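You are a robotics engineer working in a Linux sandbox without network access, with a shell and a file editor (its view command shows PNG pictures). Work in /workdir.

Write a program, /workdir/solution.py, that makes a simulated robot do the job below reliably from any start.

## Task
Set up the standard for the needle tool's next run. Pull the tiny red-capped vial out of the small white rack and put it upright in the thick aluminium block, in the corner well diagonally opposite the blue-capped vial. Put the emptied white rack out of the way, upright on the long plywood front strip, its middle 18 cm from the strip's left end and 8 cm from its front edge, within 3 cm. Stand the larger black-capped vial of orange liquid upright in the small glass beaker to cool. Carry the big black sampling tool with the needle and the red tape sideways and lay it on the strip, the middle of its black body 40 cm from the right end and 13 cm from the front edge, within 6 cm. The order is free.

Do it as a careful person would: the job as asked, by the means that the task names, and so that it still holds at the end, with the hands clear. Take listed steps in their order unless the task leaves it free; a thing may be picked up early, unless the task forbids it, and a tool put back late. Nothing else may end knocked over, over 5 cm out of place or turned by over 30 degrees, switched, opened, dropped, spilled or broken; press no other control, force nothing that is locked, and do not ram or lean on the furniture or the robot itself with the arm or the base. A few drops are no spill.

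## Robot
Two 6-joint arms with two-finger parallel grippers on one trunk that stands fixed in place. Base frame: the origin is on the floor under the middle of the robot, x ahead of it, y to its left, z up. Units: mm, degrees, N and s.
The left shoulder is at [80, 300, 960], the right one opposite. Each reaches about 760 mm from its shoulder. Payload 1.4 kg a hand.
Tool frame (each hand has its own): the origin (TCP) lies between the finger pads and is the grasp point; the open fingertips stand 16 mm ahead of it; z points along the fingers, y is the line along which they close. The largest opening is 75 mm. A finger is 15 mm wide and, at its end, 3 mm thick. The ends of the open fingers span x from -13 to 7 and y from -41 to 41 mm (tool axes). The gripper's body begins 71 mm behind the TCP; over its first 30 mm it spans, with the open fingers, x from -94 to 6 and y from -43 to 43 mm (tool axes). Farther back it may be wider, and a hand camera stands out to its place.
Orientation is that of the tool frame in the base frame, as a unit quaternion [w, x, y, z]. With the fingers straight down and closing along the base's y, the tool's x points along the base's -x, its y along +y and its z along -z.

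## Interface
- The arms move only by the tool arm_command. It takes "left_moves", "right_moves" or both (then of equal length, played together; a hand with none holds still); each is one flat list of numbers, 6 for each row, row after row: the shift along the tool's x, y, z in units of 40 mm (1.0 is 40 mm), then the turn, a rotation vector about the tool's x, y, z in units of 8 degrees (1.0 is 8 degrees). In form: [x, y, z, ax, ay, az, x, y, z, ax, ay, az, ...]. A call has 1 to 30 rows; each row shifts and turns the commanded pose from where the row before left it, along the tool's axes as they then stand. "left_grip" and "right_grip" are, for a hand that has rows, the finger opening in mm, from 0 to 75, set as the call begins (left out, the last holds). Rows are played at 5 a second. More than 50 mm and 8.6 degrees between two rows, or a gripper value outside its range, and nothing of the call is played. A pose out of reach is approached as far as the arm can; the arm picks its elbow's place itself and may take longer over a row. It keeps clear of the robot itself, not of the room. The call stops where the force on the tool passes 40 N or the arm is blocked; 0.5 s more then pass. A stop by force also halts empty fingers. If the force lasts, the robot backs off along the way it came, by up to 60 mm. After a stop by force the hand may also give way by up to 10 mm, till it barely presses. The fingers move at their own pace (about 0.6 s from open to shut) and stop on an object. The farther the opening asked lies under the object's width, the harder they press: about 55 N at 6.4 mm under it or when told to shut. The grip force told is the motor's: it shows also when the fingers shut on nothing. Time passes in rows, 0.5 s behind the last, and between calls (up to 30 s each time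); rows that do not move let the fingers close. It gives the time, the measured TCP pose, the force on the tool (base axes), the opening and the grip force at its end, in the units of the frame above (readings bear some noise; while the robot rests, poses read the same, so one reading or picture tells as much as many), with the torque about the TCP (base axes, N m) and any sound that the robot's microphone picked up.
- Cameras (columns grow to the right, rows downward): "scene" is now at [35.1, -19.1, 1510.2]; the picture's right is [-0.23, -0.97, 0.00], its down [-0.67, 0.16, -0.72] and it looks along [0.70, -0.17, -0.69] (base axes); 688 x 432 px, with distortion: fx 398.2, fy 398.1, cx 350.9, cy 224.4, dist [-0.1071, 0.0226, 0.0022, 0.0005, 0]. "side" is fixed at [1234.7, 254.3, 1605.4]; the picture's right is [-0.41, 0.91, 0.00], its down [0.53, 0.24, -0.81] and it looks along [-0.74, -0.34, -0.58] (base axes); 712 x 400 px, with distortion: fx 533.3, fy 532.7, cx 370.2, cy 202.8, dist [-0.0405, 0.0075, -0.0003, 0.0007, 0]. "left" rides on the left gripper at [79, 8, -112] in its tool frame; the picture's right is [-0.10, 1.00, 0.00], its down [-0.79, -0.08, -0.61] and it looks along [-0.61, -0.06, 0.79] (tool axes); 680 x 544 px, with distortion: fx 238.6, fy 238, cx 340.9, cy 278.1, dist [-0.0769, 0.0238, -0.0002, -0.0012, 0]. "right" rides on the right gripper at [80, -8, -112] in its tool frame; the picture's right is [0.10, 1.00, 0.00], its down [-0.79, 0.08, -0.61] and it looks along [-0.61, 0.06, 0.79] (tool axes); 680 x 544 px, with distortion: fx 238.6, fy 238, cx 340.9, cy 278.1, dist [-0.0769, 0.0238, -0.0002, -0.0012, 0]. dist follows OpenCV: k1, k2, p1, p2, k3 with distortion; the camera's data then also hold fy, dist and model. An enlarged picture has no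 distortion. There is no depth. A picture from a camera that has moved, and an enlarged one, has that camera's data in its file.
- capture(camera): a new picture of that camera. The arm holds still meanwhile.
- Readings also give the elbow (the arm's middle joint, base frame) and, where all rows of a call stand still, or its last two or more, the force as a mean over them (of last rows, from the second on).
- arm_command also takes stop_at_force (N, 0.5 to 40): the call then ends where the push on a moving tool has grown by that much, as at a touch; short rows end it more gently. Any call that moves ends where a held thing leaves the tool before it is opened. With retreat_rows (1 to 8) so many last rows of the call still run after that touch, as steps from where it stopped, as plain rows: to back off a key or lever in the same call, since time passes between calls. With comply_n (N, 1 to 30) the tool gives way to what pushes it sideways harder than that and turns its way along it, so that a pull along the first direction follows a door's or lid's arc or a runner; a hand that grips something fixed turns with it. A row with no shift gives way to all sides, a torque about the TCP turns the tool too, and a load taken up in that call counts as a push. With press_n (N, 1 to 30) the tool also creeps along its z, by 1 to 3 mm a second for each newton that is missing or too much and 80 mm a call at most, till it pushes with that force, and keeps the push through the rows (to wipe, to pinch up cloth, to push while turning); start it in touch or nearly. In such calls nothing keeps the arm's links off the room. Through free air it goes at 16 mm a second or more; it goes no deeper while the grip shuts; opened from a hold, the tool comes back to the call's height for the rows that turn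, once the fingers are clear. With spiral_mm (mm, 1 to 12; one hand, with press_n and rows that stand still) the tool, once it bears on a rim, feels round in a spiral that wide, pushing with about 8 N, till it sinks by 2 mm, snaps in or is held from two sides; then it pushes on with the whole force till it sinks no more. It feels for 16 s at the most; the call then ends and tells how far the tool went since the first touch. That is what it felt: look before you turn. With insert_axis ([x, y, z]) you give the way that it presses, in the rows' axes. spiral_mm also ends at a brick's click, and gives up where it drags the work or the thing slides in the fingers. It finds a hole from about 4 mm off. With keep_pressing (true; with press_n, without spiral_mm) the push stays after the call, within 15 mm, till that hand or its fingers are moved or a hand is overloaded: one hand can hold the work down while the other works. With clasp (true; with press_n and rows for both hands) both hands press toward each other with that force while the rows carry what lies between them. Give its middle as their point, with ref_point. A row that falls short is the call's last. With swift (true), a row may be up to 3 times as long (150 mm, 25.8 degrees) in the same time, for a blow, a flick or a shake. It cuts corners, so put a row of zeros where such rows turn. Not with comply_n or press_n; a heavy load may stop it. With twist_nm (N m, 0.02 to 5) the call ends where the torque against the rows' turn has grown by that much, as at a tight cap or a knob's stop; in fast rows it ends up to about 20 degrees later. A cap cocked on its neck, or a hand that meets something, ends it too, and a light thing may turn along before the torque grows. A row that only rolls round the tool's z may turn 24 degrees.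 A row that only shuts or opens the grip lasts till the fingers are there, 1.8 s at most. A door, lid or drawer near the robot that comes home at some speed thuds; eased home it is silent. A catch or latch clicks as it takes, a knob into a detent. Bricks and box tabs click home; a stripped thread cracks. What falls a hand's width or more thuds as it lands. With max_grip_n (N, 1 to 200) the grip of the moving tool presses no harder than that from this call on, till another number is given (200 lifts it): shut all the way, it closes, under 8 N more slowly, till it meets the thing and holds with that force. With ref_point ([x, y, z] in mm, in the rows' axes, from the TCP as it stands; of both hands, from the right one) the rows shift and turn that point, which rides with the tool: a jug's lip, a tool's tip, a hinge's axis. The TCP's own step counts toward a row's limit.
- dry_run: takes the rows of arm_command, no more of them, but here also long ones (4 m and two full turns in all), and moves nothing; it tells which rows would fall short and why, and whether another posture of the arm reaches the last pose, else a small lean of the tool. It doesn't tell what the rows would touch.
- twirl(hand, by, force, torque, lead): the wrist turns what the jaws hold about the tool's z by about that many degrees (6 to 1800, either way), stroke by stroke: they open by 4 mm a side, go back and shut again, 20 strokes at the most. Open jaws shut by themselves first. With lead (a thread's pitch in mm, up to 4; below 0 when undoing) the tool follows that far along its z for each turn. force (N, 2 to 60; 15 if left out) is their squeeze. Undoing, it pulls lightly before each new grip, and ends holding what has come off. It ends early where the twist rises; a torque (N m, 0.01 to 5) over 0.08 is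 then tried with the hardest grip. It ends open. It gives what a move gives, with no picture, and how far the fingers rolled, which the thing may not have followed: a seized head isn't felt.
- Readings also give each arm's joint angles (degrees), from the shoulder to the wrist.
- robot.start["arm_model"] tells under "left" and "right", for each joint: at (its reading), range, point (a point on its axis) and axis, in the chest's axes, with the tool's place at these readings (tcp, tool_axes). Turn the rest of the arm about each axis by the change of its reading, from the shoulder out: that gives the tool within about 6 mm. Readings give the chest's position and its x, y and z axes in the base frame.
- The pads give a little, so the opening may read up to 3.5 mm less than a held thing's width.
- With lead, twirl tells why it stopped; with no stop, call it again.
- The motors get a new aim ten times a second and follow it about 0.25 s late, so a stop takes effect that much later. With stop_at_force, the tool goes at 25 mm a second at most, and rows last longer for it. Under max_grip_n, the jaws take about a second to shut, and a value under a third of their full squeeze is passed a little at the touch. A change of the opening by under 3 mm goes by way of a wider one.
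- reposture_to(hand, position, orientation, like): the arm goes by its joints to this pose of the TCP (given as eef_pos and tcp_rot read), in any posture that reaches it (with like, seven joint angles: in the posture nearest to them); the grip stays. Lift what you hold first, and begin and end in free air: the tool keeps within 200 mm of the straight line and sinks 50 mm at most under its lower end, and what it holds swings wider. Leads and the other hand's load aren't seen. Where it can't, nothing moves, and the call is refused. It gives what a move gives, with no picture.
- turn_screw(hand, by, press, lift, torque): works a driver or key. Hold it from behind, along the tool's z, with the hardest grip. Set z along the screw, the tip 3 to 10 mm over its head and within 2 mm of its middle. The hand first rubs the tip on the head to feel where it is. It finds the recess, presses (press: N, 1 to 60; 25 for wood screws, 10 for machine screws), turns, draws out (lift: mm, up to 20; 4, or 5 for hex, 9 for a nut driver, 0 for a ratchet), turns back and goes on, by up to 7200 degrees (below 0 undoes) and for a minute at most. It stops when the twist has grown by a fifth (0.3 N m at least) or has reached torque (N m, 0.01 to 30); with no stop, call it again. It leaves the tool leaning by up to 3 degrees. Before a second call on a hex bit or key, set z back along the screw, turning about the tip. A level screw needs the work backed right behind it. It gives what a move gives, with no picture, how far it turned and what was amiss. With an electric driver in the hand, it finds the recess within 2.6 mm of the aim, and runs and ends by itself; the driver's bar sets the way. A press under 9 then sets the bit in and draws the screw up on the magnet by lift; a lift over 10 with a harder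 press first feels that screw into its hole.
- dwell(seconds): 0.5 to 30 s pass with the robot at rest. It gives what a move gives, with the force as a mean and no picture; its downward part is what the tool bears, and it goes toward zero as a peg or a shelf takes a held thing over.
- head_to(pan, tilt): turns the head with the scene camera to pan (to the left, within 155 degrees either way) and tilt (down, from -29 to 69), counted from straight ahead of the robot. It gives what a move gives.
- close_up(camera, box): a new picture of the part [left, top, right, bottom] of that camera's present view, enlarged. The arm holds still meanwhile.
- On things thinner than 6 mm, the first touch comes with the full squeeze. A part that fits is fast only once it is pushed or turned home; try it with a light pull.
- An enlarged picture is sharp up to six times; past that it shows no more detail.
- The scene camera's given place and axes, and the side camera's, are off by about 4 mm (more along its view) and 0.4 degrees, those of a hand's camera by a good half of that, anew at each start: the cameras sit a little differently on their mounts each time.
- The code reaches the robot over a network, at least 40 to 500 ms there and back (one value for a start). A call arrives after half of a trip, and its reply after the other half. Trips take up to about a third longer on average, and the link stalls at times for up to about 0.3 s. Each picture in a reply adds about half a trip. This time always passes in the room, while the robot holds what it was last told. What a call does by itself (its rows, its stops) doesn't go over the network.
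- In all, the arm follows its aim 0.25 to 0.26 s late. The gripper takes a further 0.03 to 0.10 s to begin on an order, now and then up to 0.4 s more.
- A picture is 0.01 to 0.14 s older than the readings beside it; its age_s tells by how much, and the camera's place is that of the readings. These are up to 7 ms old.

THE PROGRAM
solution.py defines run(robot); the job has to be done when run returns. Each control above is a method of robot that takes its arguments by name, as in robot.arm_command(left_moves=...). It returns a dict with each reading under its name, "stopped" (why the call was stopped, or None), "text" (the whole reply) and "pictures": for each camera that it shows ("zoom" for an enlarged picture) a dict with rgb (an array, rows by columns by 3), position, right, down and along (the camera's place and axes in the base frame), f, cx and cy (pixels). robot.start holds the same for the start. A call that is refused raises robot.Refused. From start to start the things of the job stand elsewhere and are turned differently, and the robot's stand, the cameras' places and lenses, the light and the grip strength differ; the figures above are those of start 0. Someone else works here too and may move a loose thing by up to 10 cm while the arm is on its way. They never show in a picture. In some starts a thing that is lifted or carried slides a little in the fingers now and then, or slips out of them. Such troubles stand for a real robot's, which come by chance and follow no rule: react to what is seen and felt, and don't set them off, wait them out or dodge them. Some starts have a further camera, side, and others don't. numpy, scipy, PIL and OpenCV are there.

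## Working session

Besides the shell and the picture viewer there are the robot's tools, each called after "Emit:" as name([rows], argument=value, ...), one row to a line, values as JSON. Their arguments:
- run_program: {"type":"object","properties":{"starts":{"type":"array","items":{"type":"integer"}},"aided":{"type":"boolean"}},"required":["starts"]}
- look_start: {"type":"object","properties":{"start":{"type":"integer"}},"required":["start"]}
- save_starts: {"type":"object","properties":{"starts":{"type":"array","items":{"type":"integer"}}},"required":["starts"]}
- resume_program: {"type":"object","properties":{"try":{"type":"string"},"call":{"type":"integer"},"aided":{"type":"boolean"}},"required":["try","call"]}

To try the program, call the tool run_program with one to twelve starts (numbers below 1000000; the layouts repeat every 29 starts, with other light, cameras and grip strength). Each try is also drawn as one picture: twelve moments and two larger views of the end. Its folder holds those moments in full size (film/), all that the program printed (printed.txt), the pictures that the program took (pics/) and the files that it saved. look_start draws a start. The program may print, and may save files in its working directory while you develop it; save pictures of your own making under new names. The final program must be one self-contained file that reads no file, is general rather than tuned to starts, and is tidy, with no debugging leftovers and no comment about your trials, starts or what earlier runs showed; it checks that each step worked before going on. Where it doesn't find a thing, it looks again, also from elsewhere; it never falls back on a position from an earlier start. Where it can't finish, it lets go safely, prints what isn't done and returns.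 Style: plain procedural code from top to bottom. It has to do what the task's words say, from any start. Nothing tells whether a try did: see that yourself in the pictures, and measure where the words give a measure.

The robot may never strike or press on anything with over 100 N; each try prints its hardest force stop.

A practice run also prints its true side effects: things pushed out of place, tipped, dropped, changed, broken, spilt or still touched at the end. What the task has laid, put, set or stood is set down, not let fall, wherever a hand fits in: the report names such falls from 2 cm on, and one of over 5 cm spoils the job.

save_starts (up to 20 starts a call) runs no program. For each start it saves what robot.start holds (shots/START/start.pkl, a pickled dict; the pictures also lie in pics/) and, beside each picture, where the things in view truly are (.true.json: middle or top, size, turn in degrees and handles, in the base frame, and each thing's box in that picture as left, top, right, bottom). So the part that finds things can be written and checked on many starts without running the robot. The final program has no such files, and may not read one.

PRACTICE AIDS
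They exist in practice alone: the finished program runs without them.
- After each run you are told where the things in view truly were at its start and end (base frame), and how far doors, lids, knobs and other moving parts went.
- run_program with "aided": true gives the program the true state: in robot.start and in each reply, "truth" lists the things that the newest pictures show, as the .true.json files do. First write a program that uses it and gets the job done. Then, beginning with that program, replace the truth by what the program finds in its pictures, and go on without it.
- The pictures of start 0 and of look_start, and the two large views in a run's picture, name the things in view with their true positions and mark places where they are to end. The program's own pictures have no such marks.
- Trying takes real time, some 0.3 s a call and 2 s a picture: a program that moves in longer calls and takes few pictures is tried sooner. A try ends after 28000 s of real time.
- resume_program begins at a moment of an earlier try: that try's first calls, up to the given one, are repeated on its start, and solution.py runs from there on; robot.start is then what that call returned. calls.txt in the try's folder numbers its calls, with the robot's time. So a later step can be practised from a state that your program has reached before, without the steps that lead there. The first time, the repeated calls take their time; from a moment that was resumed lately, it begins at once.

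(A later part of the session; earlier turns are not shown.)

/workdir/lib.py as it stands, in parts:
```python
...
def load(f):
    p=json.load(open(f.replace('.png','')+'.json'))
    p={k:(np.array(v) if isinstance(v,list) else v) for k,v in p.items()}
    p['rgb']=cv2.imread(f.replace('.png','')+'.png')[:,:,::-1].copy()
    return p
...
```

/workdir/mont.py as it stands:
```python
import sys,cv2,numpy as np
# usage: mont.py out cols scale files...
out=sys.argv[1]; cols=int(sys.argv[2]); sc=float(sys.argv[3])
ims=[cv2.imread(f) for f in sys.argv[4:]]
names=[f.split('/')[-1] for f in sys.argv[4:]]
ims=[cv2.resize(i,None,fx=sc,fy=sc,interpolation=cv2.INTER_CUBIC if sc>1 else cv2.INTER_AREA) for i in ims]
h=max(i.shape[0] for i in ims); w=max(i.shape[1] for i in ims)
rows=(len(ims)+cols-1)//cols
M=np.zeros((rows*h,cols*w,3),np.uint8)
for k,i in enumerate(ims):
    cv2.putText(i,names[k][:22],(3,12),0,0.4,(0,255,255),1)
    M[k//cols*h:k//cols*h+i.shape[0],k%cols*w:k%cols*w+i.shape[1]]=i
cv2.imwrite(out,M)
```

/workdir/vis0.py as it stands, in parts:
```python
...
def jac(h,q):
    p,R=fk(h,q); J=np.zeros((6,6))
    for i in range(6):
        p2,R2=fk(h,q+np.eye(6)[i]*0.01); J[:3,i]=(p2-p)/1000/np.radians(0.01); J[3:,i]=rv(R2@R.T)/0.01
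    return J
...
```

Emit:
run_program(starts=[16,6], aided=true)

```text
start 16: the program ran to its end; ended at 49 s after 35 calls; force stops 0; side effects: sampler is still touched; picture: runs/007_start16/film.png
truly, at the start (base frame, mm): red-capped standard vial middle [550.0, 406.0, 926.0], turned -90.0 degrees; front right well of the vial block top [573.0, 95.0, 926.0], turned -90.0 degrees; reaction vial middle [480.0, 220.0, 942.0], turned -90.0 degrees; small beaker middle [470.0, 47.0, 944.0], turned 126.0 degrees; white vial rack middle [586.0, 388.0, 915.0], turned -90.0 degrees; plywood front strip top [571.0, -85.0, 907.0], turned -90.0 degrees; needle sampling tool middle [560.0, -200.0, 948.0], turned 180.0 degrees; solvent vial cap middle [523.0, -263.0, 961.0], turned 180.0 degrees; solvent vial middle [523.0, -257.0, 961.0], turned 180.0 degrees; solvent vial cap middle [576.0, -263.0, 961.0], turned 180.0 degrees; solvent vial middle [576.0, -257.0, 961.0], turned 180.0 degrees; syringe plunger middle [612.0, -252.0, 931.0], slid to 0.0 (shut 0.0, open 30.0); vial cap middle [550.0, 406.0, 942.0], turned -90.0 degrees; lab wipe cloth middle [603.0, 748.0, 872.0]; reaction vial cap middle [480.0, 220.0, 975.0], turned -90.0 degrees
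truly, at the end (base frame, mm): red-capped standard vial middle [550.0, 406.0, 926.0], turned -90.0 degrees; front right well of the vial block top [573.0, 95.0, 926.0], turned -90.0 degrees; reaction vial middle [480.0, 220.0, 942.0], turned -90.0 degrees; small beaker middle [470.0, 47.0, 944.0], turned 126.0 degrees; white vial rack middle [586.0, 388.0, 915.0], turned -90.0 degrees; plywood front strip top [571.0, -85.0, 907.0], turned -90.0 degrees; needle sampling tool middle [517.0, -282.0, 948.0], turned -168.0 degrees; solvent vial middle [492.0, -345.0, 961.0], turned -168.0 degrees; solvent vial cap middle [493.0, -351.0, 961.0], turned -168.0 degrees; solvent vial middle [544.0, -334.0, 961.0], turned -168.0 degrees; solvent vial cap middle [545.0, -340.0, 961.0], turned -168.0 degrees; syringe plunger middle [579.0, -322.0, 931.0], slid to 0.0 (shut 0.0, open 30.0); vial cap middle [550.0, 406.0, 942.0], turned -90.0 degrees; lab wipe cloth middle [603.0, 748.0, 872.0]; white data connector middle [714.0, -618.0, 910.0], turned -85.0 degrees; reaction vial cap middle [480.0, 220.0, 975.0], turned -90.0 degrees
truly, parts that move: syringe plunger slides from 0 (shut) to 30 (open) mm: 0 at the start, 0 to 0 on the way, 0 at the end
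1  2.3] o [ 0.  -1.3 -1.  -1.5 -1.2 -0.2] F [1.4, 0.7, 1.5] [0.43, -0.07, 0.06] 26.1 
[([550.0, -292.0, 949.0], -178.0, 1, [906.0, 992.0])]
reach t45 D334 [ 474.7 -293.9  962.1] res [-10.1  -0.3  -3.5] [-1.5  1.5  2.2] o [ 0. -0. -0. -0. -0. -0.] F [4.3, 2.2, 12.0] [-0.07, 0.52, -0.05] 26.1 
[([551.0, -292.0, 948.0], -178.0, 0, [907.0, 990.0])]
reach t49 D336 [ 430.4 -297.9  961.7] res [-26.1  -4.3 -42.1] [-1.4 10.   1.4] o [ 0. -0. -0. -0. -0. -0.] F [2.2, -0.7, 0.6] [0.07, -0.1, -0.02] 44.7 
.
.
.
.
.
.
.
.
.
.
.
.
.
.
.
.
.
.
.
.
.
.
.
.
.
.
.
.
.
.
.
.
.
.
.
.
.
.
.
.
.
.
.
.
.
.
.
.
.
.
.
.
.
.
.
.
.
.
.
.
.
.
.
.
.
.
.
.
.
.
.
.
.
.
.
.
.
.
.
.
.
.
.
.
.
.
.
.
.
.
.
.
.
.
.
.
.
.
.
.
.
.
.
.
.
.
.
.
.
.
.
.
.
.
.
.
.
.
.
.
.
.
.
.
.
.
.
.
.
.
.
.
.
.
.
.
.
.
.
.
.
.
.
.
.
.
.
.
.
.
.
.
.
.
.
.
.
.
.
.
.
.
.
.
.
.
.
.
.
.
.
.
.
.
.
.
.
.
.
.
.
.
.
.
.
.
.
.
.
.
.
.
.
.
.
.
.
.
.
.
.
.
.
.
.
.
.
.
.
.
.
.
.
.
.
.
.
.
.
.
.
.
.
.
.
.
.
.
.
.
.
.
.
.
.
.
.
.
.
.
.
.
.
.
.
.
.
.
.
.
.
.
.
.
.
.
.
.
.
.
.
.
.
.
.
.
.
.
.
.
.
.
.
.
.
.
.
.
.
.
.
.
.
.
.
.
.
.
.
.
.
.
.
.
.
.
.
.
.
.
.
.
.
.
.
.
.
.
.
.
.
.
.
.
.
.
.
.
.
.
.
.
.
.
.
.
.
.
.
.
.
.
.
.
.
.
.
.
.
.
.
.
.
.
.
.
.
.
.
.
.
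.
.
.
.
.
.
.
.
.
.
.
.
.
.
.
.
.
.
.
.
.
.
.
.
.
.
.
.
.
.
.
.
.
.
.
.
.
.
.
.
.
.
.
.
.
.
.
.
.
.
.
.
.
.
.
.
.
.
.
.
.
.
.
.
.
.
.
.
.
.
.
.
.
.
.
.
.
.
.
.
.
.
.
.
.
.
.
.
.
.
.
.
.
.
.
.
.
.
.
.
.
.
.
.
.
.
.
.
.
.
.
.
.
.
.
.
.
.
.
.
.
.
.
.
.
.
.
.
.
.
.
.
.
.
.
.
.
.
.
.
.
.
.
.
.
.
.
.
.
.
.
.
.
.
.
.
.
.
.
.
.
.
.
.
.
.
.
.
.
.
.
.
.
.
.
.
.
.
.
.
.
.
.
.
.
.
.
.
.
.
.
.
.
.
.
.
.
.
.
.
.
.
.
.
.
.
.
.
.
.
.
.
.
.
.
.
.
.
.
.
.
.
.
.
.
.
.
.
.
.
.
.
.
.
.
.
.
.
.
.
.
.
.
.
.
.
.
.
.
.
.
.
.
.
.
.
.
.
.
.
.
.
.
.
.
.
.
.
.
.
.
.
.
.
.
.
.
.
.
.
.
.
.
.
.
.
.
.
.
.
.
.
.
.
.
.
.
.
.
.
.
.
.
.
.
.
.
.
.
.
.
.
.
.
.
.
.
.
.
.
.
.
.
.
.
.
.
.
.
.
.
.
.
.
.
.
.
.
.
.
.
.
.
.
.
.
.
.
.
.
.
.
.
.
.
.
.
.
.
.
.
.
.
.
.
.
.
.
.
.
.
.
.
.
.
.
.
.
.
.
.
.
.
.
.
.
.
.
.
.
.
.
.
.
.
.
.
.
.
.
.
.
.
.
.
.
.
.
.
.
.
.
.
.
.
.
.
.
.
.
.
.
.
.
.
.
.
.
.
.
.
.
.
.
.
.
.
.
.
.
.
.
.
.
.
.
.
.
.
.
.
.
.
.
.
.
.
.
.
.
.
.
.
.
.
.
.
.
.
.
.
.
.
.
.
.
.
.
.
.
.
.
.
.
.
.
.
.
.
.
.
.
.
.
.
.
.
.
.
.
.
.
.
.
.
.
.
.
.
.
.
.
.
.
.
.
.
.
.
.
.
.
.
.
.
.
.
.
.
.
.
.
.
.
.
.
.
.
.
.
.
.
.
.
.
.
.
.
.
.
.
.
.
.
.
.
.
.
.
.
.
.
.
.
.
.
.
.
.
.
.
.
.
.
.
.
.
.
.
.
.
.
.
.
.
.
.
.
.
.
.
.
.
.
.
.
.
.
.
.
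.
.
.
.
.
.
.
.
.
.
.
.
.
.
.
.
.
.
.
.
.
.
.
.
.
.
.
.
.
.
.
.
.
.
.
.
.
.
.
.
.
.
.
.
.
.
.
.
.

start 6: the program ran to its end; ended at 56 s after 38 calls; force stops 0; side effects: sampler was dragged, not carried; picture: runs/007_start6/film.png
truly, at the start (base frame, mm): red-capped standard vial middle [618.0, 234.0, 926.0], turned -90.0 degrees; front right well of the vial block top [623.0, 45.0, 926.0], turned -90.0 degrees; reaction vial middle [530.0, 170.0, 942.0], turned -90.0 degrees; small beaker middle [551.0, 86.0, 944.0], turned 86.0 degrees; white vial rack middle [654.0, 216.0, 915.0], turned -90.0 degrees; plywood front strip top [621.0, -135.0, 907.0], turned -90.0 degrees; needle sampling tool middle [585.0, -252.0, 948.0], turned 3.0 degrees; syringe plunger middle [530.0, -203.0, 931.0], slid to 0.0 (shut 0.0, open 30.0); reaction vial cap middle [530.0, 170.0, 975.0], turned -90.0 degrees; solvent vial middle [566.0, -196.0, 961.0], turned 3.0 degrees; solvent vial cap middle [565.0, -190.0, 961.0], turned 3.0 degrees; vial cap middle [618.0, 234.0, 942.0], turned -90.0 degrees; solvent vial middle [619.0, -193.0, 961.0], turned 3.0 degrees; solvent vial cap middle [618.0, -187.0, 961.0], turned 3.0 degrees; sample vial middle [677.0, 135.0, 942.0], turned -90.0 degrees; aluminum vial block middle [650.0, 90.0, 927.0], turned -90.0 degrees
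truly, at the end (base frame, mm): red-capped standard vial middle [618.0, 234.0, 926.0], turned -90.0 degrees; front right well of the vial block top [623.0, 45.0, 926.0], turned -90.0 degrees; reaction vial middle [530.0, 170.0, 942.0], turned -90.0 degrees; small beaker middle [551.0, 86.0, 944.0], turned 86.0 degrees; white vial rack middle [654.0, 216.0, 915.0], turned -90.0 degrees; plywood front strip top [621.0, -135.0, 907.0], turned -90.0 degrees; needle sampling tool middle [626.0, -248.0, 948.0], turned 5.0 degrees; solvent vial middle [607.0, -194.0, 961.0], turned 5.0 degrees; syringe plunger middle [570.0, -201.0, 931.0], slid to 0.0 (shut 0.0, open 30.0); solvent vial middle [659.0, -189.0, 961.0], turned 5.0 degrees; solvent vial cap middle [606.0, -187.0, 961.0], turned 5.0 degrees; reaction vial cap middle [530.0, 170.0, 975.0], turned -90.0 degrees; solvent vial cap middle [658.0, -183.0, 961.0], turned 5.0 degrees; vial cap middle [618.0, 234.0, 942.0], turned -90.0 degrees; sample vial middle [677.0, 135.0, 942.0], turned -90.0 degrees; aluminum vial block middle [650.0, 90.0, 927.0], turned -90.0 degrees
truly, parts that move: syringe plunger slides from 0 (shut) to 30 (open) mm: 0 at the start, 0 to 0 on the way, 0 at the end
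.6 -3. ] [0.9 0.8 0.4] o [ 0.1  4.2  2.3  7.3 -1.7 -1.5] F [-1.5, 0.4, -0.2] [-0.02, 0.0, -0.08] 0.0 
[([626.0, -248.0, 948.0], 5.0, 0, [907.0, 990.0])]
reach t52 D421 [ 574.3 -317.1  974.3] res [0.5 0.9 2.9] [ 0.5 -0.4  0.1] o [ 0.  0.  0.  0. -0. -0.] F [1.7, -0.2, -0.8] [0.02, 0.0, 0.0] 0.0 
[([626.0, -248.0, 948.0], 5.0, 0, [907.0, 990.0])]
reach t56 D426 [ 552.3 -319.4 1014.8] res [ 0.3 -0.3 -0.1] [ 0.6 -0.4 -0.6] o [ 0.  0.  0.  0. -0. -0.] F [-1.7, 1.3, -3.8] [-0.07, -0.07, -0.07] 64.4 
.
.
.
.
.
.
.
.
.
.
.
.
.
.
.
.
.
.
.
.
.
.
.
.
.
.
.
.
.
.
.
.
.
.
.
.
.
.
.
.
.
.
.
.
.
.
.
.
.
.
.
.
.
.
.
.
.
.
.
.
.
.
.
.
.
.
.
.
.
.
.
.
.
.
.
.
.
.
.
.
.
.
.
.
.
.
.
.
.
.
.
.
.
.
.
.
.
.
.
.
.
.
.
.
.
.
.
.
.
.
.
.
.
.
.
.
.
.
.
.
.
.
.
.
.
.
.
.
.
.
.
.
.
.
.
.
.
.
.
.
.
.
.
.
.
.
.
.
.
.
.
.
.
.
.
.
.
.
.
.
.
.
.
.
.
.
.
.
.
.
.
.
.
.
.
.
.
.
.
.
.
.
.
.
.
.
.
.
.
.
.
.
.
.
.
.
.
.
.
.
.
.
.
.
.
.
.
.
.
.
.
.
.
.
.
.
.
.
.
.
.
.
.
.
.
.
.
.
.
.
.
.
.
.
.
.
.
.
.
.
.
.
.
.
.
.
.
.
.
.
.
.
.
.
.
.
.
.
.
.
.
.
.
.
.
.
.
.
.
.
.
.
.
.
.
.
.
.
.
.
.
.
.
.
.
.
.
.
.
.
.
.
.
.
.
.
.
.
.
.
.
.
.
.
.
.
.
.
.
.
.
.
.
.
.
.
.
.
.
.
.
.
.
.
.
.
.
.
.
.
.
.
.
.
.
.
.
.
.
.
.
.
.
.
.
.
.
.
.
.
.
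.
.
.
.
.
.
.
.
.
.
.
.
.
.
.
.
.
.
.
.
.
.
.
.
.
.
.
.
.
.
.
.
.
.
.
.
.
.
.
.
.
.
.
.
.
.
.
.
.
.
.
.
.
.
.
.
.
.
.
.
.
.
.
.
.
.
.
.
.
.
.
.
.
.
.
.
.
.
.
.
.
.
.
.
.
.
.
.
.
.
.
.
.
.
.
.
.
.
.
.
.
.
.
.
.
.
.
.
.
.
.
.
.
.
.
.
.
.
.
.
.
.
.
.
.
.
.
.
.
.
.
.
.
.
.
.
.
.
.
.
.
.
.
.
.
.
.
.
.
.
.
.
.
.
.
.
.
.
.
.
.
.
.
.
.
.
.
.
.
.
.
.
.
.
.
.
.
.
.
.
.
.
.
.
.
.
.
.
.
.
.
.
.
.
.
.
.
.
.
.
.
.
.
.
.
.
.
.
.
.
.
.
.
.
.
.
.
.
.
.
.
.
.
.
.
.
.
.
.
.
.
.
.
.
.
.
.
.
.
.
.
.
.
.
.
.
.
.
.
.
.
.
.
.
.
.
.
.
.
.
.
.
.
.
.
.
.
.
.
.
.
.
.
.
.
.
.
.
.
.
.
.
.
.
.
.
.
.
.
.
.
.
.
.
.
.
.
.
.
.
.
.
.
.
.
.
.
.
.
.
.
.
.
.
.
.
.
.
.
.
.
.
.
.
.
.
.
.
.
.
.
.
.
.
.
.
.
.
.
.
.
.
.
.
.
.
.
.
.
.
.
.
.
.
.
.
.
.
.
.
.
.
.
.
.
.
.
.
.
.
.
.
.
.
.
.
.
.
.
.
.
.
.
.
.
.
.
.
.
.
.
.
.
.
.
.
.
.
.
.
.
.
.
.
.
.
.
.
.
.
.
.
.
.
.
.
.
.
.
.
.
.
.
.
.
.
.
.
.
.
.
.
.
.
.
.
.
.
.
.
.
.
.
.
.
.
.
.
.
.
.
.
.
.
.
.
.
.
.
.
.
.
.
.
.
.
.
.
.
.
.
.
.
.
.
.
.
.
.
.
.
.
.
.
.
.
.
.
.
.
.
.
.
.
.
.
.
.
.
.
.
.
.
.
.
.
.
.
.
.
.
.
.
.
.
.
.
.
.
.
.
.
.
.
.
.
.
.
.
.
.
.
.
.
.
.
.
.
.
.
.
.
.
.
.
.
.
.
.
.
.
.
.
.
.
.
.
.
.
.
.
.
.
.
.
.
.
.
.
.
.
.
.
.
.
.
.
.
.
.
.
.
.
.
.
.
.
.
.
.
.
.
.
.
.
.
.
.
.
.
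.
.
.
.
.
.
.
.
.
.
.
.
.
.
.
.
.
.
.
.
.
.
.
.
.
.
.
.
.
.
.
.
.
.
.
.
.
.
.
.
.
.
.
.
.
.
.
.
.
```

```bash
cd /workdir; sed -i "s/; print('.\\\\n'\*1000)//" e3.py; tail -1 e3.py; for s in 16 6; do grep -v '^\.$' runs/007_start$s/printed.txt | grep -v '^calib\|^jgo\|^$' | cut -c1-190; echo; done; P=runs/007_start16/pics; Q=runs/007_start6/pics; python3 mont.py /tmp/a.png 3 0.9 $(ls $P/*zoom.png | tail -3) $(ls $Q/*zoom.png | tail -3)
```

```text
    reach(h,g-R[:,2]*40+[0,0,10],R,it=0)
reach t6 D362 [ 451.2 -193.8 1033.5] res [-3.5 -0.2 -2.1] [-0.   0.2  0.5] o [0. 0. 0. 0. 0. 0.] F [-2.5, -1.6, -1.5] [-0.03, 0.12, 0.07] 45.4 
shift [ -3.1  -1.8 -14.1] 6 1.0332916594211952
reach t12 D371 [ 485.6 -193.1  993.8] res [ 0.8  0.5 -1.8] [ 0.1  0.1 -0.1] o [-0.  -0.   0.5 -0.9  0.  -0.2] F [3.5, 0.9, 2.0] [-0.01, 0.09, -0.02] 45.4 
shift [ -3.3  -0.2 -14.4] 5 0.6493354452957192
reach t17 D350 [ 485.1 -193.7  965.9] res [ 0.3 -0.1  0.3] [ 0.1 -0.3  0. ] o [-0.1  0.1  0.9 -1.1 -0.1 -0.3] F [0.9, 0.2, 2.6] [-0.01, 0.05, -0.05] 45.4 
[([560.0, -200.0, 948.0], 180.0, 0, [907.0, 990.0])]
grip 25.9 59.2 [ 485.1 -194.3  964.7] [([560.0, -200.0, 948.0], 180.0, 0, [907.0, 990.0])]
reach t21 D348 [ 485.6 -194.5  965.5] res [ 0.8 -0.9 -0.1] [-0.  -0.6 -0.2] o [-0.1  0.1  0.9 -1.1 -0.1 -0.3] F [2.3, 0.8, 1.2] [-0.01, 0.43, -0.05] 25.9 
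2 [([560.0, -200.0, 948.0], 180.0, 0, [907.0, 990.0])]
reach t23 D349 [ 486.  -194.7  966. ] res [ 1.2 -1.1 -1.6] [-0.1 -0.6 -0.1] o [-0.1  0.1  0.9 -1.1 -0.1 -0.3] F [-3.6, -1.0, -6.1] [0.1, -0.07, -0.07] 25.9 
4 [([560.0, -200.0, 948.0], 180.0, 0, [907.0, 990.0])]
reach t24 D350 [ 486.4 -194.9  967. ] res [ 1.6 -1.3 -3.6] [-0.1 -0.7 -0.2] o [-0.1  0.1  0.9 -1.1 -0.1 -0.3] F [-9.5, -2.1, -10.4] [0.42, 0.07, -0.06] 25.9 
6 [([560.0, -200.0, 948.0], 180.0, 0, [907.0, 990.0])]
reach t25 D355 [ 482.8 -194.4  970.6] res [ -2.   -0.8 -10. ] [-0.2  0.6 -0.1] o [-0.1  0.1  0.9 -1.1 -0.1 -0.3] F [-0.8, 0.1, -7.2] [0.38, 0.31, 0.01] 25.9 
7 [([555.0, -200.0, 949.0], -180.0, 2, [905.0, 994.0])]
reach t31 D373 [ 460.5 -194.   977.8] res [-24.3  -0.4 -27.8] [-0.4  7.9  1. ] o [ 0.  -1.3 -1.  -1.5 -1.2 -0.2] F [-0.6, 0.5, -4.0] [0.24, 0.26, 0.08] 25.8 stopped in row 1 (right hand): th
[([531.0, -198.0, 952.0], -179.0, 7, [897.0, 1008.0])] off [ -0.   -4.5  -4.4 -14.7  -5.2  -1.8] ff [-0.  -2.3 -2.2 -7.5 -1.9 -1. ]
[-0.2, -0.2, -3.8] [0.21, 0.22, 0.04] [([531.0, -198.0, 952.0], -179.0, 7, [897.0, 1007.0])]
reach t39 D366 [ 472.9 -290.9  977.2] res [-11.9   2.7 -28.4] [-1.4  7.1  2. ] o [ 0.  -1.3 -1.  -1.5 -1.2 -0.2] F [5.6, 1.2, -3.4] [0.38, 0.12, 0.07] 26.1 
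[([543.0, -290.0, 952.0], -178.0, 6, [898.0, 1006.0])]
reach t42 D342 [ 476.9 -293.1  967.4] res [-7.9  0.5 -3.2] [-1.6  2.1  2.3] o [ 0.  -1.3 -1.  -1.5 -1.2 -0.2] F [1.4, 0.7, 1.5] [0.43, -0.07, 0.06] 26.1 
[([550.0, -292.0, 949.0], -178.0, 1, [906.0, 992.0])]
reach t45 D334 [ 474.7 -293.9  962.1] res [-10.1  -0.3  -3.5] [-1.5  1.5  2.2] o [ 0. -0. -0. -0. -0. -0.] F [4.3, 2.2, 12.0] [-0.07, 0.52, -0.05] 26.1 
[([551.0, -292.0, 948.0], -178.0, 0, [907.0, 990.0])]
reach t49 D336 [ 430.4 -297.9  961.7] res [-26.1  -4.3 -42.1] [-1.4 10.   1.4] o [ 0. -0. -0. -0. -0. -0.] F [2.2, -0.7, 0.6] [0.07, -0.1, -0.02] 44.7 

reach t19 D432 [ 535.2 -220.8 1031. ] res [-0.5 -0.9  1. ] [-0.2 -0.1  0.2] o [0. 0. 0. 0. 0. 0.] F [-5.8, -1.4, -3.1] [-0.05, -0.05, 0.04] 63.9 
shift [ -0.2   2.6 -18.9] 4 5.022159364451397
reach t24 D413 [ 557.8 -219.   996.5] res [ 0.3 -0.2  0. ] [-0.1 -0.1  0.1] o [-0.2  0.2  0.7 -0.5  0.5 -0.4] F [0.6, 0.0, 1.6] [0.0, 0.04, -0.03] 63.9 
shift [  0.3   2.6 -20.5] 4 4.431369120166266
reach t29 D413 [ 573.  -217.1  974. ] res [-0.8  0.9  2.6] [ 0.2 -0.2  0.2] o [ 0.1  1.5 -0.2 -0.9 -0.6  0.2] F [-7.0, -0.7, 2.4] [-0.01, 0.17, 0.05] 64.0 
[([586.0, -252.0, 948.0], 3.0, 0, [907.0, 990.0])]
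grip 9.8 58.2 [ 583.5 -218.2  977.7] [([624.0, -249.0, 948.0], 5.0, 0, [907.0, 990.0])]
reach t32 D417 [ 588.8 -217.9  989.9] res [15.   0.1 18.5] [ 0.6 -4.4 -0.9] o [ 0.1  1.5 -0.2 -0.9 -0.6  0.2] F [1.7, 0.8, 1.5] [-0.02, -0.01, 0.04] 0.0 stopped in row 3 (right hand): the he
2 [([626.0, -248.0, 948.0], 5.0, 0, [907.0, 990.0])]
reach t33 D417 [ 593.5 -217.   996.5] res [19.7  1.  23.1] [ 1.1 -6.  -1. ] o [ 0.1  1.5 -0.2 -0.9 -0.6  0.2] F [-2.4, -0.2, -3.6] [-0.05, 0.0, 0.03] 0.0 
4 [([626.0, -248.0, 948.0], 5.0, 0, [907.0, 990.0])]
reach t34 D420 [ 599.5 -215.8 1016.2] res [25.7  2.2 39.8] [ 1.6 -9.3 -0.9] o [ 0.1  1.5 -0.2 -0.9 -0.6  0.2] F [-2.4, -0.3, -2.8] [-0.06, -0.01, -0.02] 0.0 
6 [([626.0, -248.0, 948.0], 5.0, 0, [907.0, 990.0])]
reach t36 D427 [ 603.7 -214.5 1039.2] res [29.9  3.5 52.8] [  2.  -11.6  -0.8] o [ 0.1  1.5 -0.2 -0.9 -0.6  0.2] F [6.9, 0.4, 0.7] [-0.06, 0.06, 0.03] 0.0 
7 [([626.0, -248.0, 948.0], 5.0, 0, [907.0, 990.0])]
reach t41 D435 [ 572.3 -219.1 1007.8] res [-1.5 -1.1 -3.6] [-0.4  0.6 -0.1] o [ 0.1  4.2  2.3  7.3 -1.7 -1.5] F [-2.7, -1.1, -0.3] [0.01, 0.03, 0.01] 0.0 
[([626.0, -248.0, 948.0], 5.0, 0, [907.0, 990.0])] off [ 0.1  1.5 -0.2  0.  -0.3 -0.5] ff [ 0.  -2.6 -2.2 -7.1  1.1  0.9]
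[-3.0, -0.1, 0.2] [0.05, 0.03, 0.04] [([626.0, -248.0, 948.0], 5.0, 0, [907.0, 990.0])]
reach t48 D440 [ 572.  -318.9 1007.3] res [-1.8 -0.9 -4.1] [-0.2  0.3 -0.4] o [ 0.1  4.2  2.3  7.3 -1.7 -1.5] F [-2.7, 1.3, 0.3] [0.02, 0.04, -0.05] 0.0 
[([626.0, -248.0, 948.0], 5.0, 0, [907.0, 990.0])]
reach t51 D422 [ 570.9 -315.4  973.4] res [-2.9  2.6 -3. ] [0.9 0.8 0.4] o [ 0.1  4.2  2.3  7.3 -1.7 -1.5] F [-1.5, 0.4, -0.2] [-0.02, 0.0, -0.08] 0.0 
[([626.0, -248.0, 948.0], 5.0, 0, [907.0, 990.0])]
reach t52 D421 [ 574.3 -317.1  974.3] res [0.5 0.9 2.9] [ 0.5 -0.4  0.1] o [ 0.  0.  0.  0. -0. -0.] F [1.7, -0.2, -0.8] [0.02, 0.0, 0.0] 0.0 
[([626.0, -248.0, 948.0], 5.0, 0, [907.0, 990.0])]
reach t56 D426 [ 552.3 -319.4 1014.8] res [ 0.3 -0.3 -0.1] [ 0.6 -0.4 -0.6] o [ 0.  0.  0.  0. -0. -0.] F [-1.7, 1.3, -3.8] [-0.07, -0.07, -0.07] 64.4 
```

View /tmp/a.png

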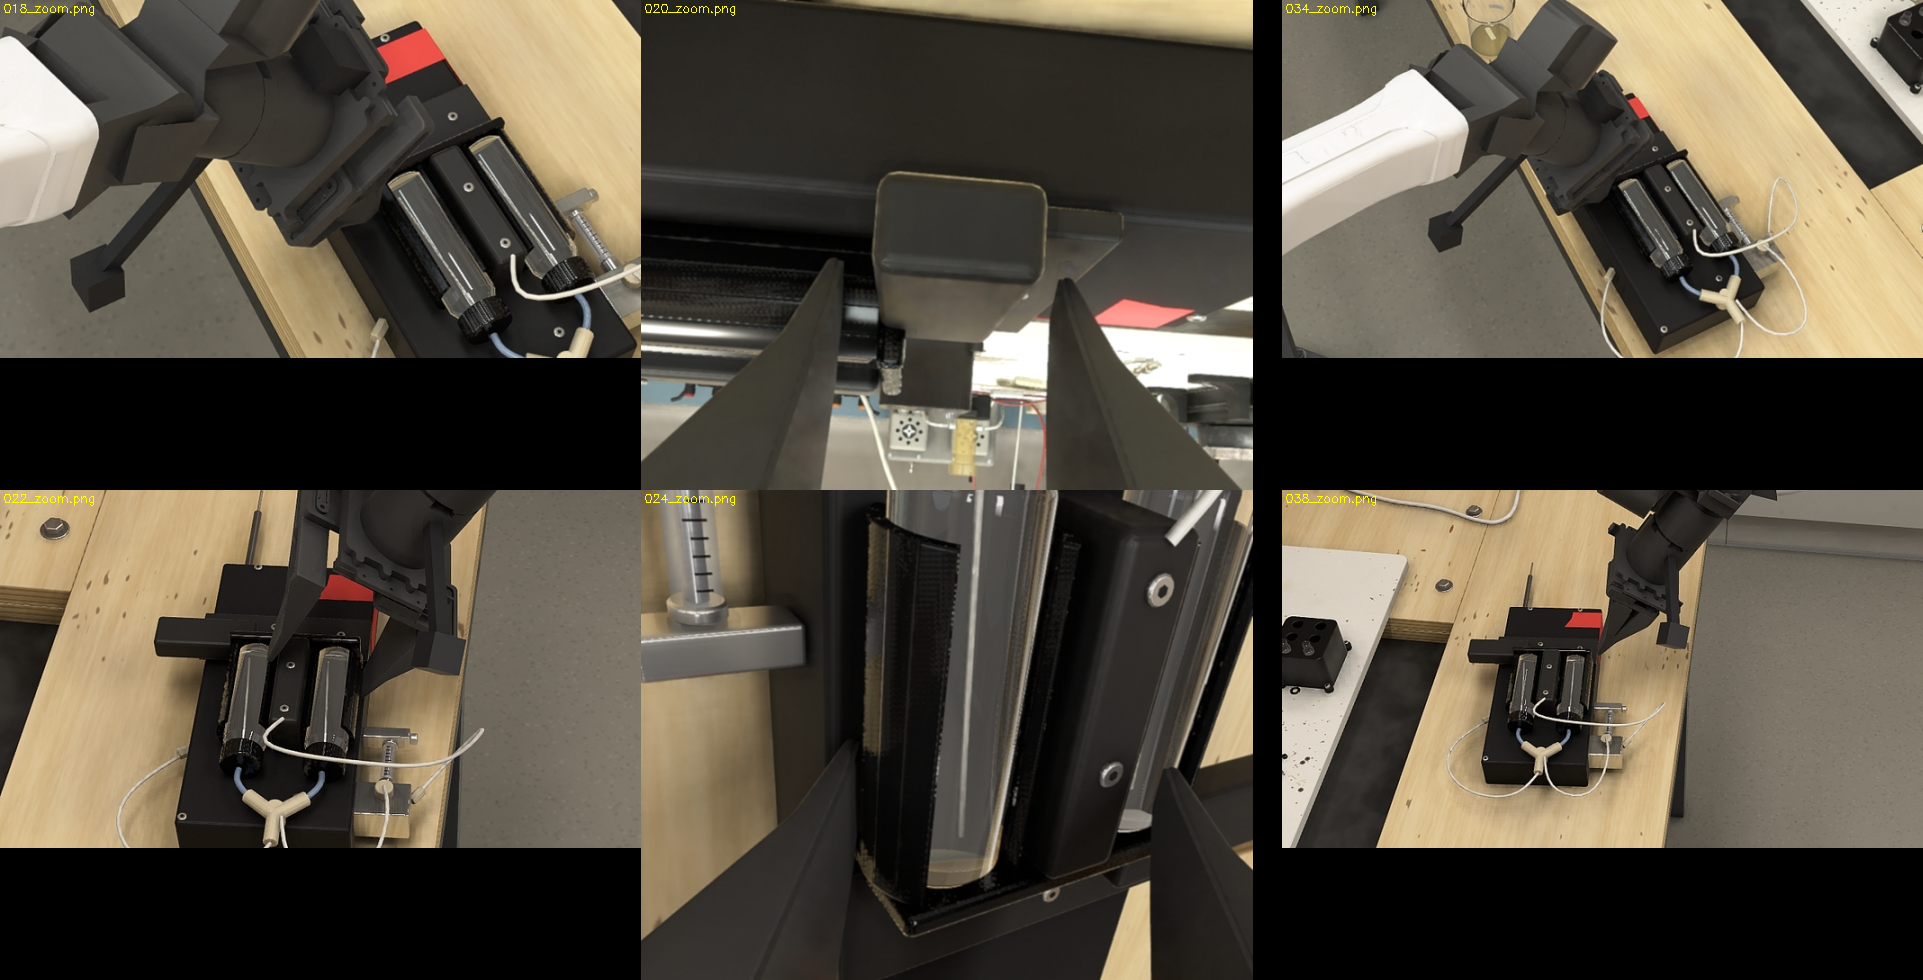

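```bash
cd /workdir; cat > /tmp/t.py <<'E'
import sys; sys.path.insert(0,'/workdir')
exec(open('base.py').read()+open('manh.py').read()+open('kin.py').read()+open('vis0.py').read())
np.set_printoptions(precision=2)
for s in (16,6):
    L=pickle.load(open(f'runs/007_start{s}/log.pkl','rb'))
    for h,qc,q,r in L:
        F=np.r_[r[h+'_wrist_force'],r[h+'_wrist_torque']]; tau=jac(h,q).T@F
        if s==16: print('%.1f'%r['clock'],'o',qc-q,'tau',-tau,r['stopped'] or '')
        elif r['stopped']: print(r['stopped']); print([k for k in r])
E
python3 /tmp/t.py
```

```text
6.5 o [-0.03  0.68 -1.05  0.26 -0.34  0.3 ] tau [ 0.29 -0.49 -1.26 -0.9   0.09  0.14] 
9.3 o [-0.27  0.71 -0.61 -0.6   0.49 -0.22] tau [-0.22 -0.31 -1.54 -1.19 -0.06  0.01] 
10.1 o [-0.08  0.32 -0.02 -0.86  0.15 -0.16] tau [-0.14 -0.92 -2.11 -1.36 -0.04  0.02] 
11.0 o [-0.01 -0.04  0.54 -0.89  0.01 -0.25] tau [-0.25  0.35  1.54  1.04 -0.12 -0.08] 
11.9 o [-0.01 -0.35  0.54 -0.69 -0.04 -0.39] tau [ 0.01  0.58  1.47  0.91  0.   -0.06] 
16.1 o [-0.08  0.12  0.86 -1.06 -0.14 -0.25] tau [0.09 0.68 0.66 0.21 0.03 0.02] 
16.9 o [-0.01  0.26  0.61 -0.65 -0.24 -0.23] tau [ 0.06  1.03  1.19  0.51  0.07 -0.04] 
19.9 o [-0.05  0.26  0.3  -0.29  0.05 -0.25] tau [-0.28  0.08 -0.7  -0.53 -0.02  0.  ] 
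21.4 o [-0.03 -0.31 -0.4  -2.19 -0.46 -0.47] tau [-0.05  0.04  0.65  0.23 -0.08 -0.07] 
22.7 o [ 0.03 -1.09 -1.24 -3.98 -1.11 -0.61] tau [ 0.12 -2.4  -3.21 -1.52 -0.04 -0.06] 
24.0 o [ 0.01 -1.86 -2.25 -5.56 -1.47 -0.95] tau [-0.04 -4.13 -6.39 -3.35 -0.36 -0.23] 
25.4 o [-0.06 -2.48 -2.94 -7.31 -2.05 -1.3 ] tau [-0.14 -3.18 -3.18 -1.36 -0.47 -0.26] 
26.9 o [ 0.08 -2.84 -3.64 -7.54 -2.27 -1.27] tau [-0.06 -5.5  -5.8  -2.45 -0.48 -0.23] 
28.0 o [ 0.13 -3.48 -3.54 -8.02 -2.49 -1.31] tau [-0.41 -4.97 -4.83 -1.92 -0.62 -0.27] 
28.9 o [ 0.04 -3.84 -3.43 -8.48 -2.8  -1.39] tau [-0.02 -5.59 -5.08 -1.88 -0.57 -0.21] 
29.7 o [ 0.01 -3.6  -3.21 -9.01 -3.16 -1.23] tau [-0.32 -4.41 -3.57 -1.21 -0.62 -0.31] 
31.1 o [ -0.01  -4.54  -4.35 -14.69  -5.21  -1.84] tau [-0.35 -1.75 -1.75 -0.74 -0.44 -0.11] stopped in row 1 (right hand): the arm was blocked; the commanded pose is now the measured one
38.8 o [ -0.58  -6.67  -2.58 -13.72  -3.12   0.71] tau [-0.52 -1.64 -0.09  0.65 -0.5  -0.24] 
42.1 o [ -0.13  -3.45  -2.87 -12.38  -2.51   1.38] tau [-0.34  0.64  1.    0.56 -0.46 -0.29] 
45.3 o [-0.01  1.02 -0.93 -1.66 -0.55  2.59] tau [-0.84  4.19  5.22  2.04 -0.31 -0.11] 
47.2 o [ 0.62  1.12 -1.38 -1.68 -0.61  2.7 ] tau [-0.1   4.5   4.78  1.87 -0.17 -0.09] 
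49.1 o [ 0.49 -2.57 -1.96 -5.54 -0.26  2.35] tau [ 0.29  0.28  0.86  0.65  0.07 -0.03] 
stopped in row 3 (right hand): the held thing left the tool; the commanded pose is now the measured one
['stopped', 'text', 'clock', 'left_eef_pos', 'left_tcp_rot', 'left_wrist_force', 'left_wrist_torque', 'left_opening', 'left_grip_force', 'left_joint angles', 'left_elbow', 'right_eef_pos', 'right_tcp_rot', 'right_wrist_force', 'right_wrist_torque', 'right_opening', 'right_grip_force', 'right_joint angles', 'right_elbow', "right joints allow a turn about the tool's z of", 'chest position', 'chest axes', 'head pan, tilt', 'stopped in row 3 (right hand)', 'truth']
```

```bash
cd /workdir; ls; wc -l *.py; cat base.py
```

```text
base.py
e1.py
e2.py
e3.py
kin.py
lib.py
manh.py
mont.py
pics
runs
shots
solution.py
start0
tabl.py
toolba.py
vis0.py
   44 base.py
   13 e1.py
   23 e2.py
   31 e3.py
   37 kin.py
   34 lib.py
   35 manh.py
   13 mont.py
  201 solution.py
   16 tabl.py
   52 toolba.py
   54 vis0.py
  553 total
import numpy as np, cv2, pickle
from scipy.spatial.transform import Rotation as Rot
np.set_printoptions(precision=1,suppress=True,linewidth=200)
def qR(q): return Rot.from_quat([q[1],q[2],q[3],q[0]]).as_matrix()
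def tool_R(th,ps):
    th,ps=np.radians([th,ps]); z=np.array([np.sin(th)*np.cos(ps),np.sin(th)*np.sin(ps),-np.cos(th)]); y=np.array([-np.sin(ps),np.cos(ps),0])
    return np.c_[np.cross(y,z),y,z]
def rv(R): return np.degrees(Rot.from_matrix(R).as_rotvec())
def Rv(v): return Rot.from_rotvec(np.radians(v)).as_matrix()
def proj(p,X):
    X=np.asarray(X,float); d=(X-p['position'])@np.array([p['right'],p['down'],p['along']]).T
    x=d[...,0]/d[...,2]; y=d[...,1]/d[...,2]
    if 'dist' in p:
        k=p['dist']; r=x*x+y*y; s=1+k[0]*r+k[1]*r*r; x,y=x*s,y*s
    return np.stack([p['cx']+p['f']*x,p['cy']+p.get('fy',p['f'])*y],-1)
class W: pass
def init(robot):
    W.robot=robot; W.r=robot.start; W.cmd={h:(np.array(W.r[h+'_eef_pos']),qR(W.r[h+'_tcp_rot'])) for h in('left','right')}
    W.T={t['name']:t for t in robot.start.get('truth',[])}
def meas(h): return np.array(W.r[h+'_eef_pos']),qR(W.r[h+'_tcp_rot'])
def rows_to(h,p,R,step=30,turn=6,still=0):
    p0,R0=W.cmd[h]; p=np.array(p,float); w=rv(R0.T@R)
    n=int(max(1,np.ceil(np.linalg.norm(p-p0)/step),np.ceil(np.linalg.norm(w)/turn))); rows=[]
    for i in range(n):
        Ri=R0@Rv(w*i/n); rows+=list(Ri.T@(p-p0)/n/40)+list(w/n/8)
    W.cmd[h]=(p,R)
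    return [float(x) for x in rows]+[0.]*6*still
def go(h,p,R=None,step=30,turn=6,still=0,grip=None,say=True,**kw):
    R=W.cmd[h][1] if R is None else R
    rows=rows_to(h,p,R,step,turn,still)
    if grip is not None: kw[h+'_grip']=grip
    for i in range(0,len(rows),180):
        W.r=W.robot.arm_command(**{h+'_moves':rows[i:i+180]},**kw)
        if W.r['stopped']: break
    if say: tell(h)
    return W.r
def tell(h,s=''):
    m,Rm=meas(h); c,Rc=W.cmd[h]
    print(s,'t%.1f'%W.r['clock'],h[0],'at',m,'err',m-c,'rot',rv(Rm@Rc.T),'F',W.r[h+'_wrist_force'],'T',W.r[h+'_wrist_torque'],'op',W.r[h+'_opening'],W.r[h+'_grip_force'],'q',W.r[h+'_joint angles'],W.r['stopped'] or '', W.r.get('sound',''))
def cap(c): return W.robot.capture(camera=c)['pictures'][c]
def zoom(c,p,X,w,h=None):
    u,v=proj(p,X); H,Wd=p['rgb'].shape[:2]; h=h or w*H/Wd
    l=int(np.clip(u-w/2,0,Wd-w)); t=int(np.clip(v-h/2,0,H-h))
    return W.robot.close_up(camera=c,box=[l,t,int(l+w),int(t+h)])['pictures']['zoom']
```

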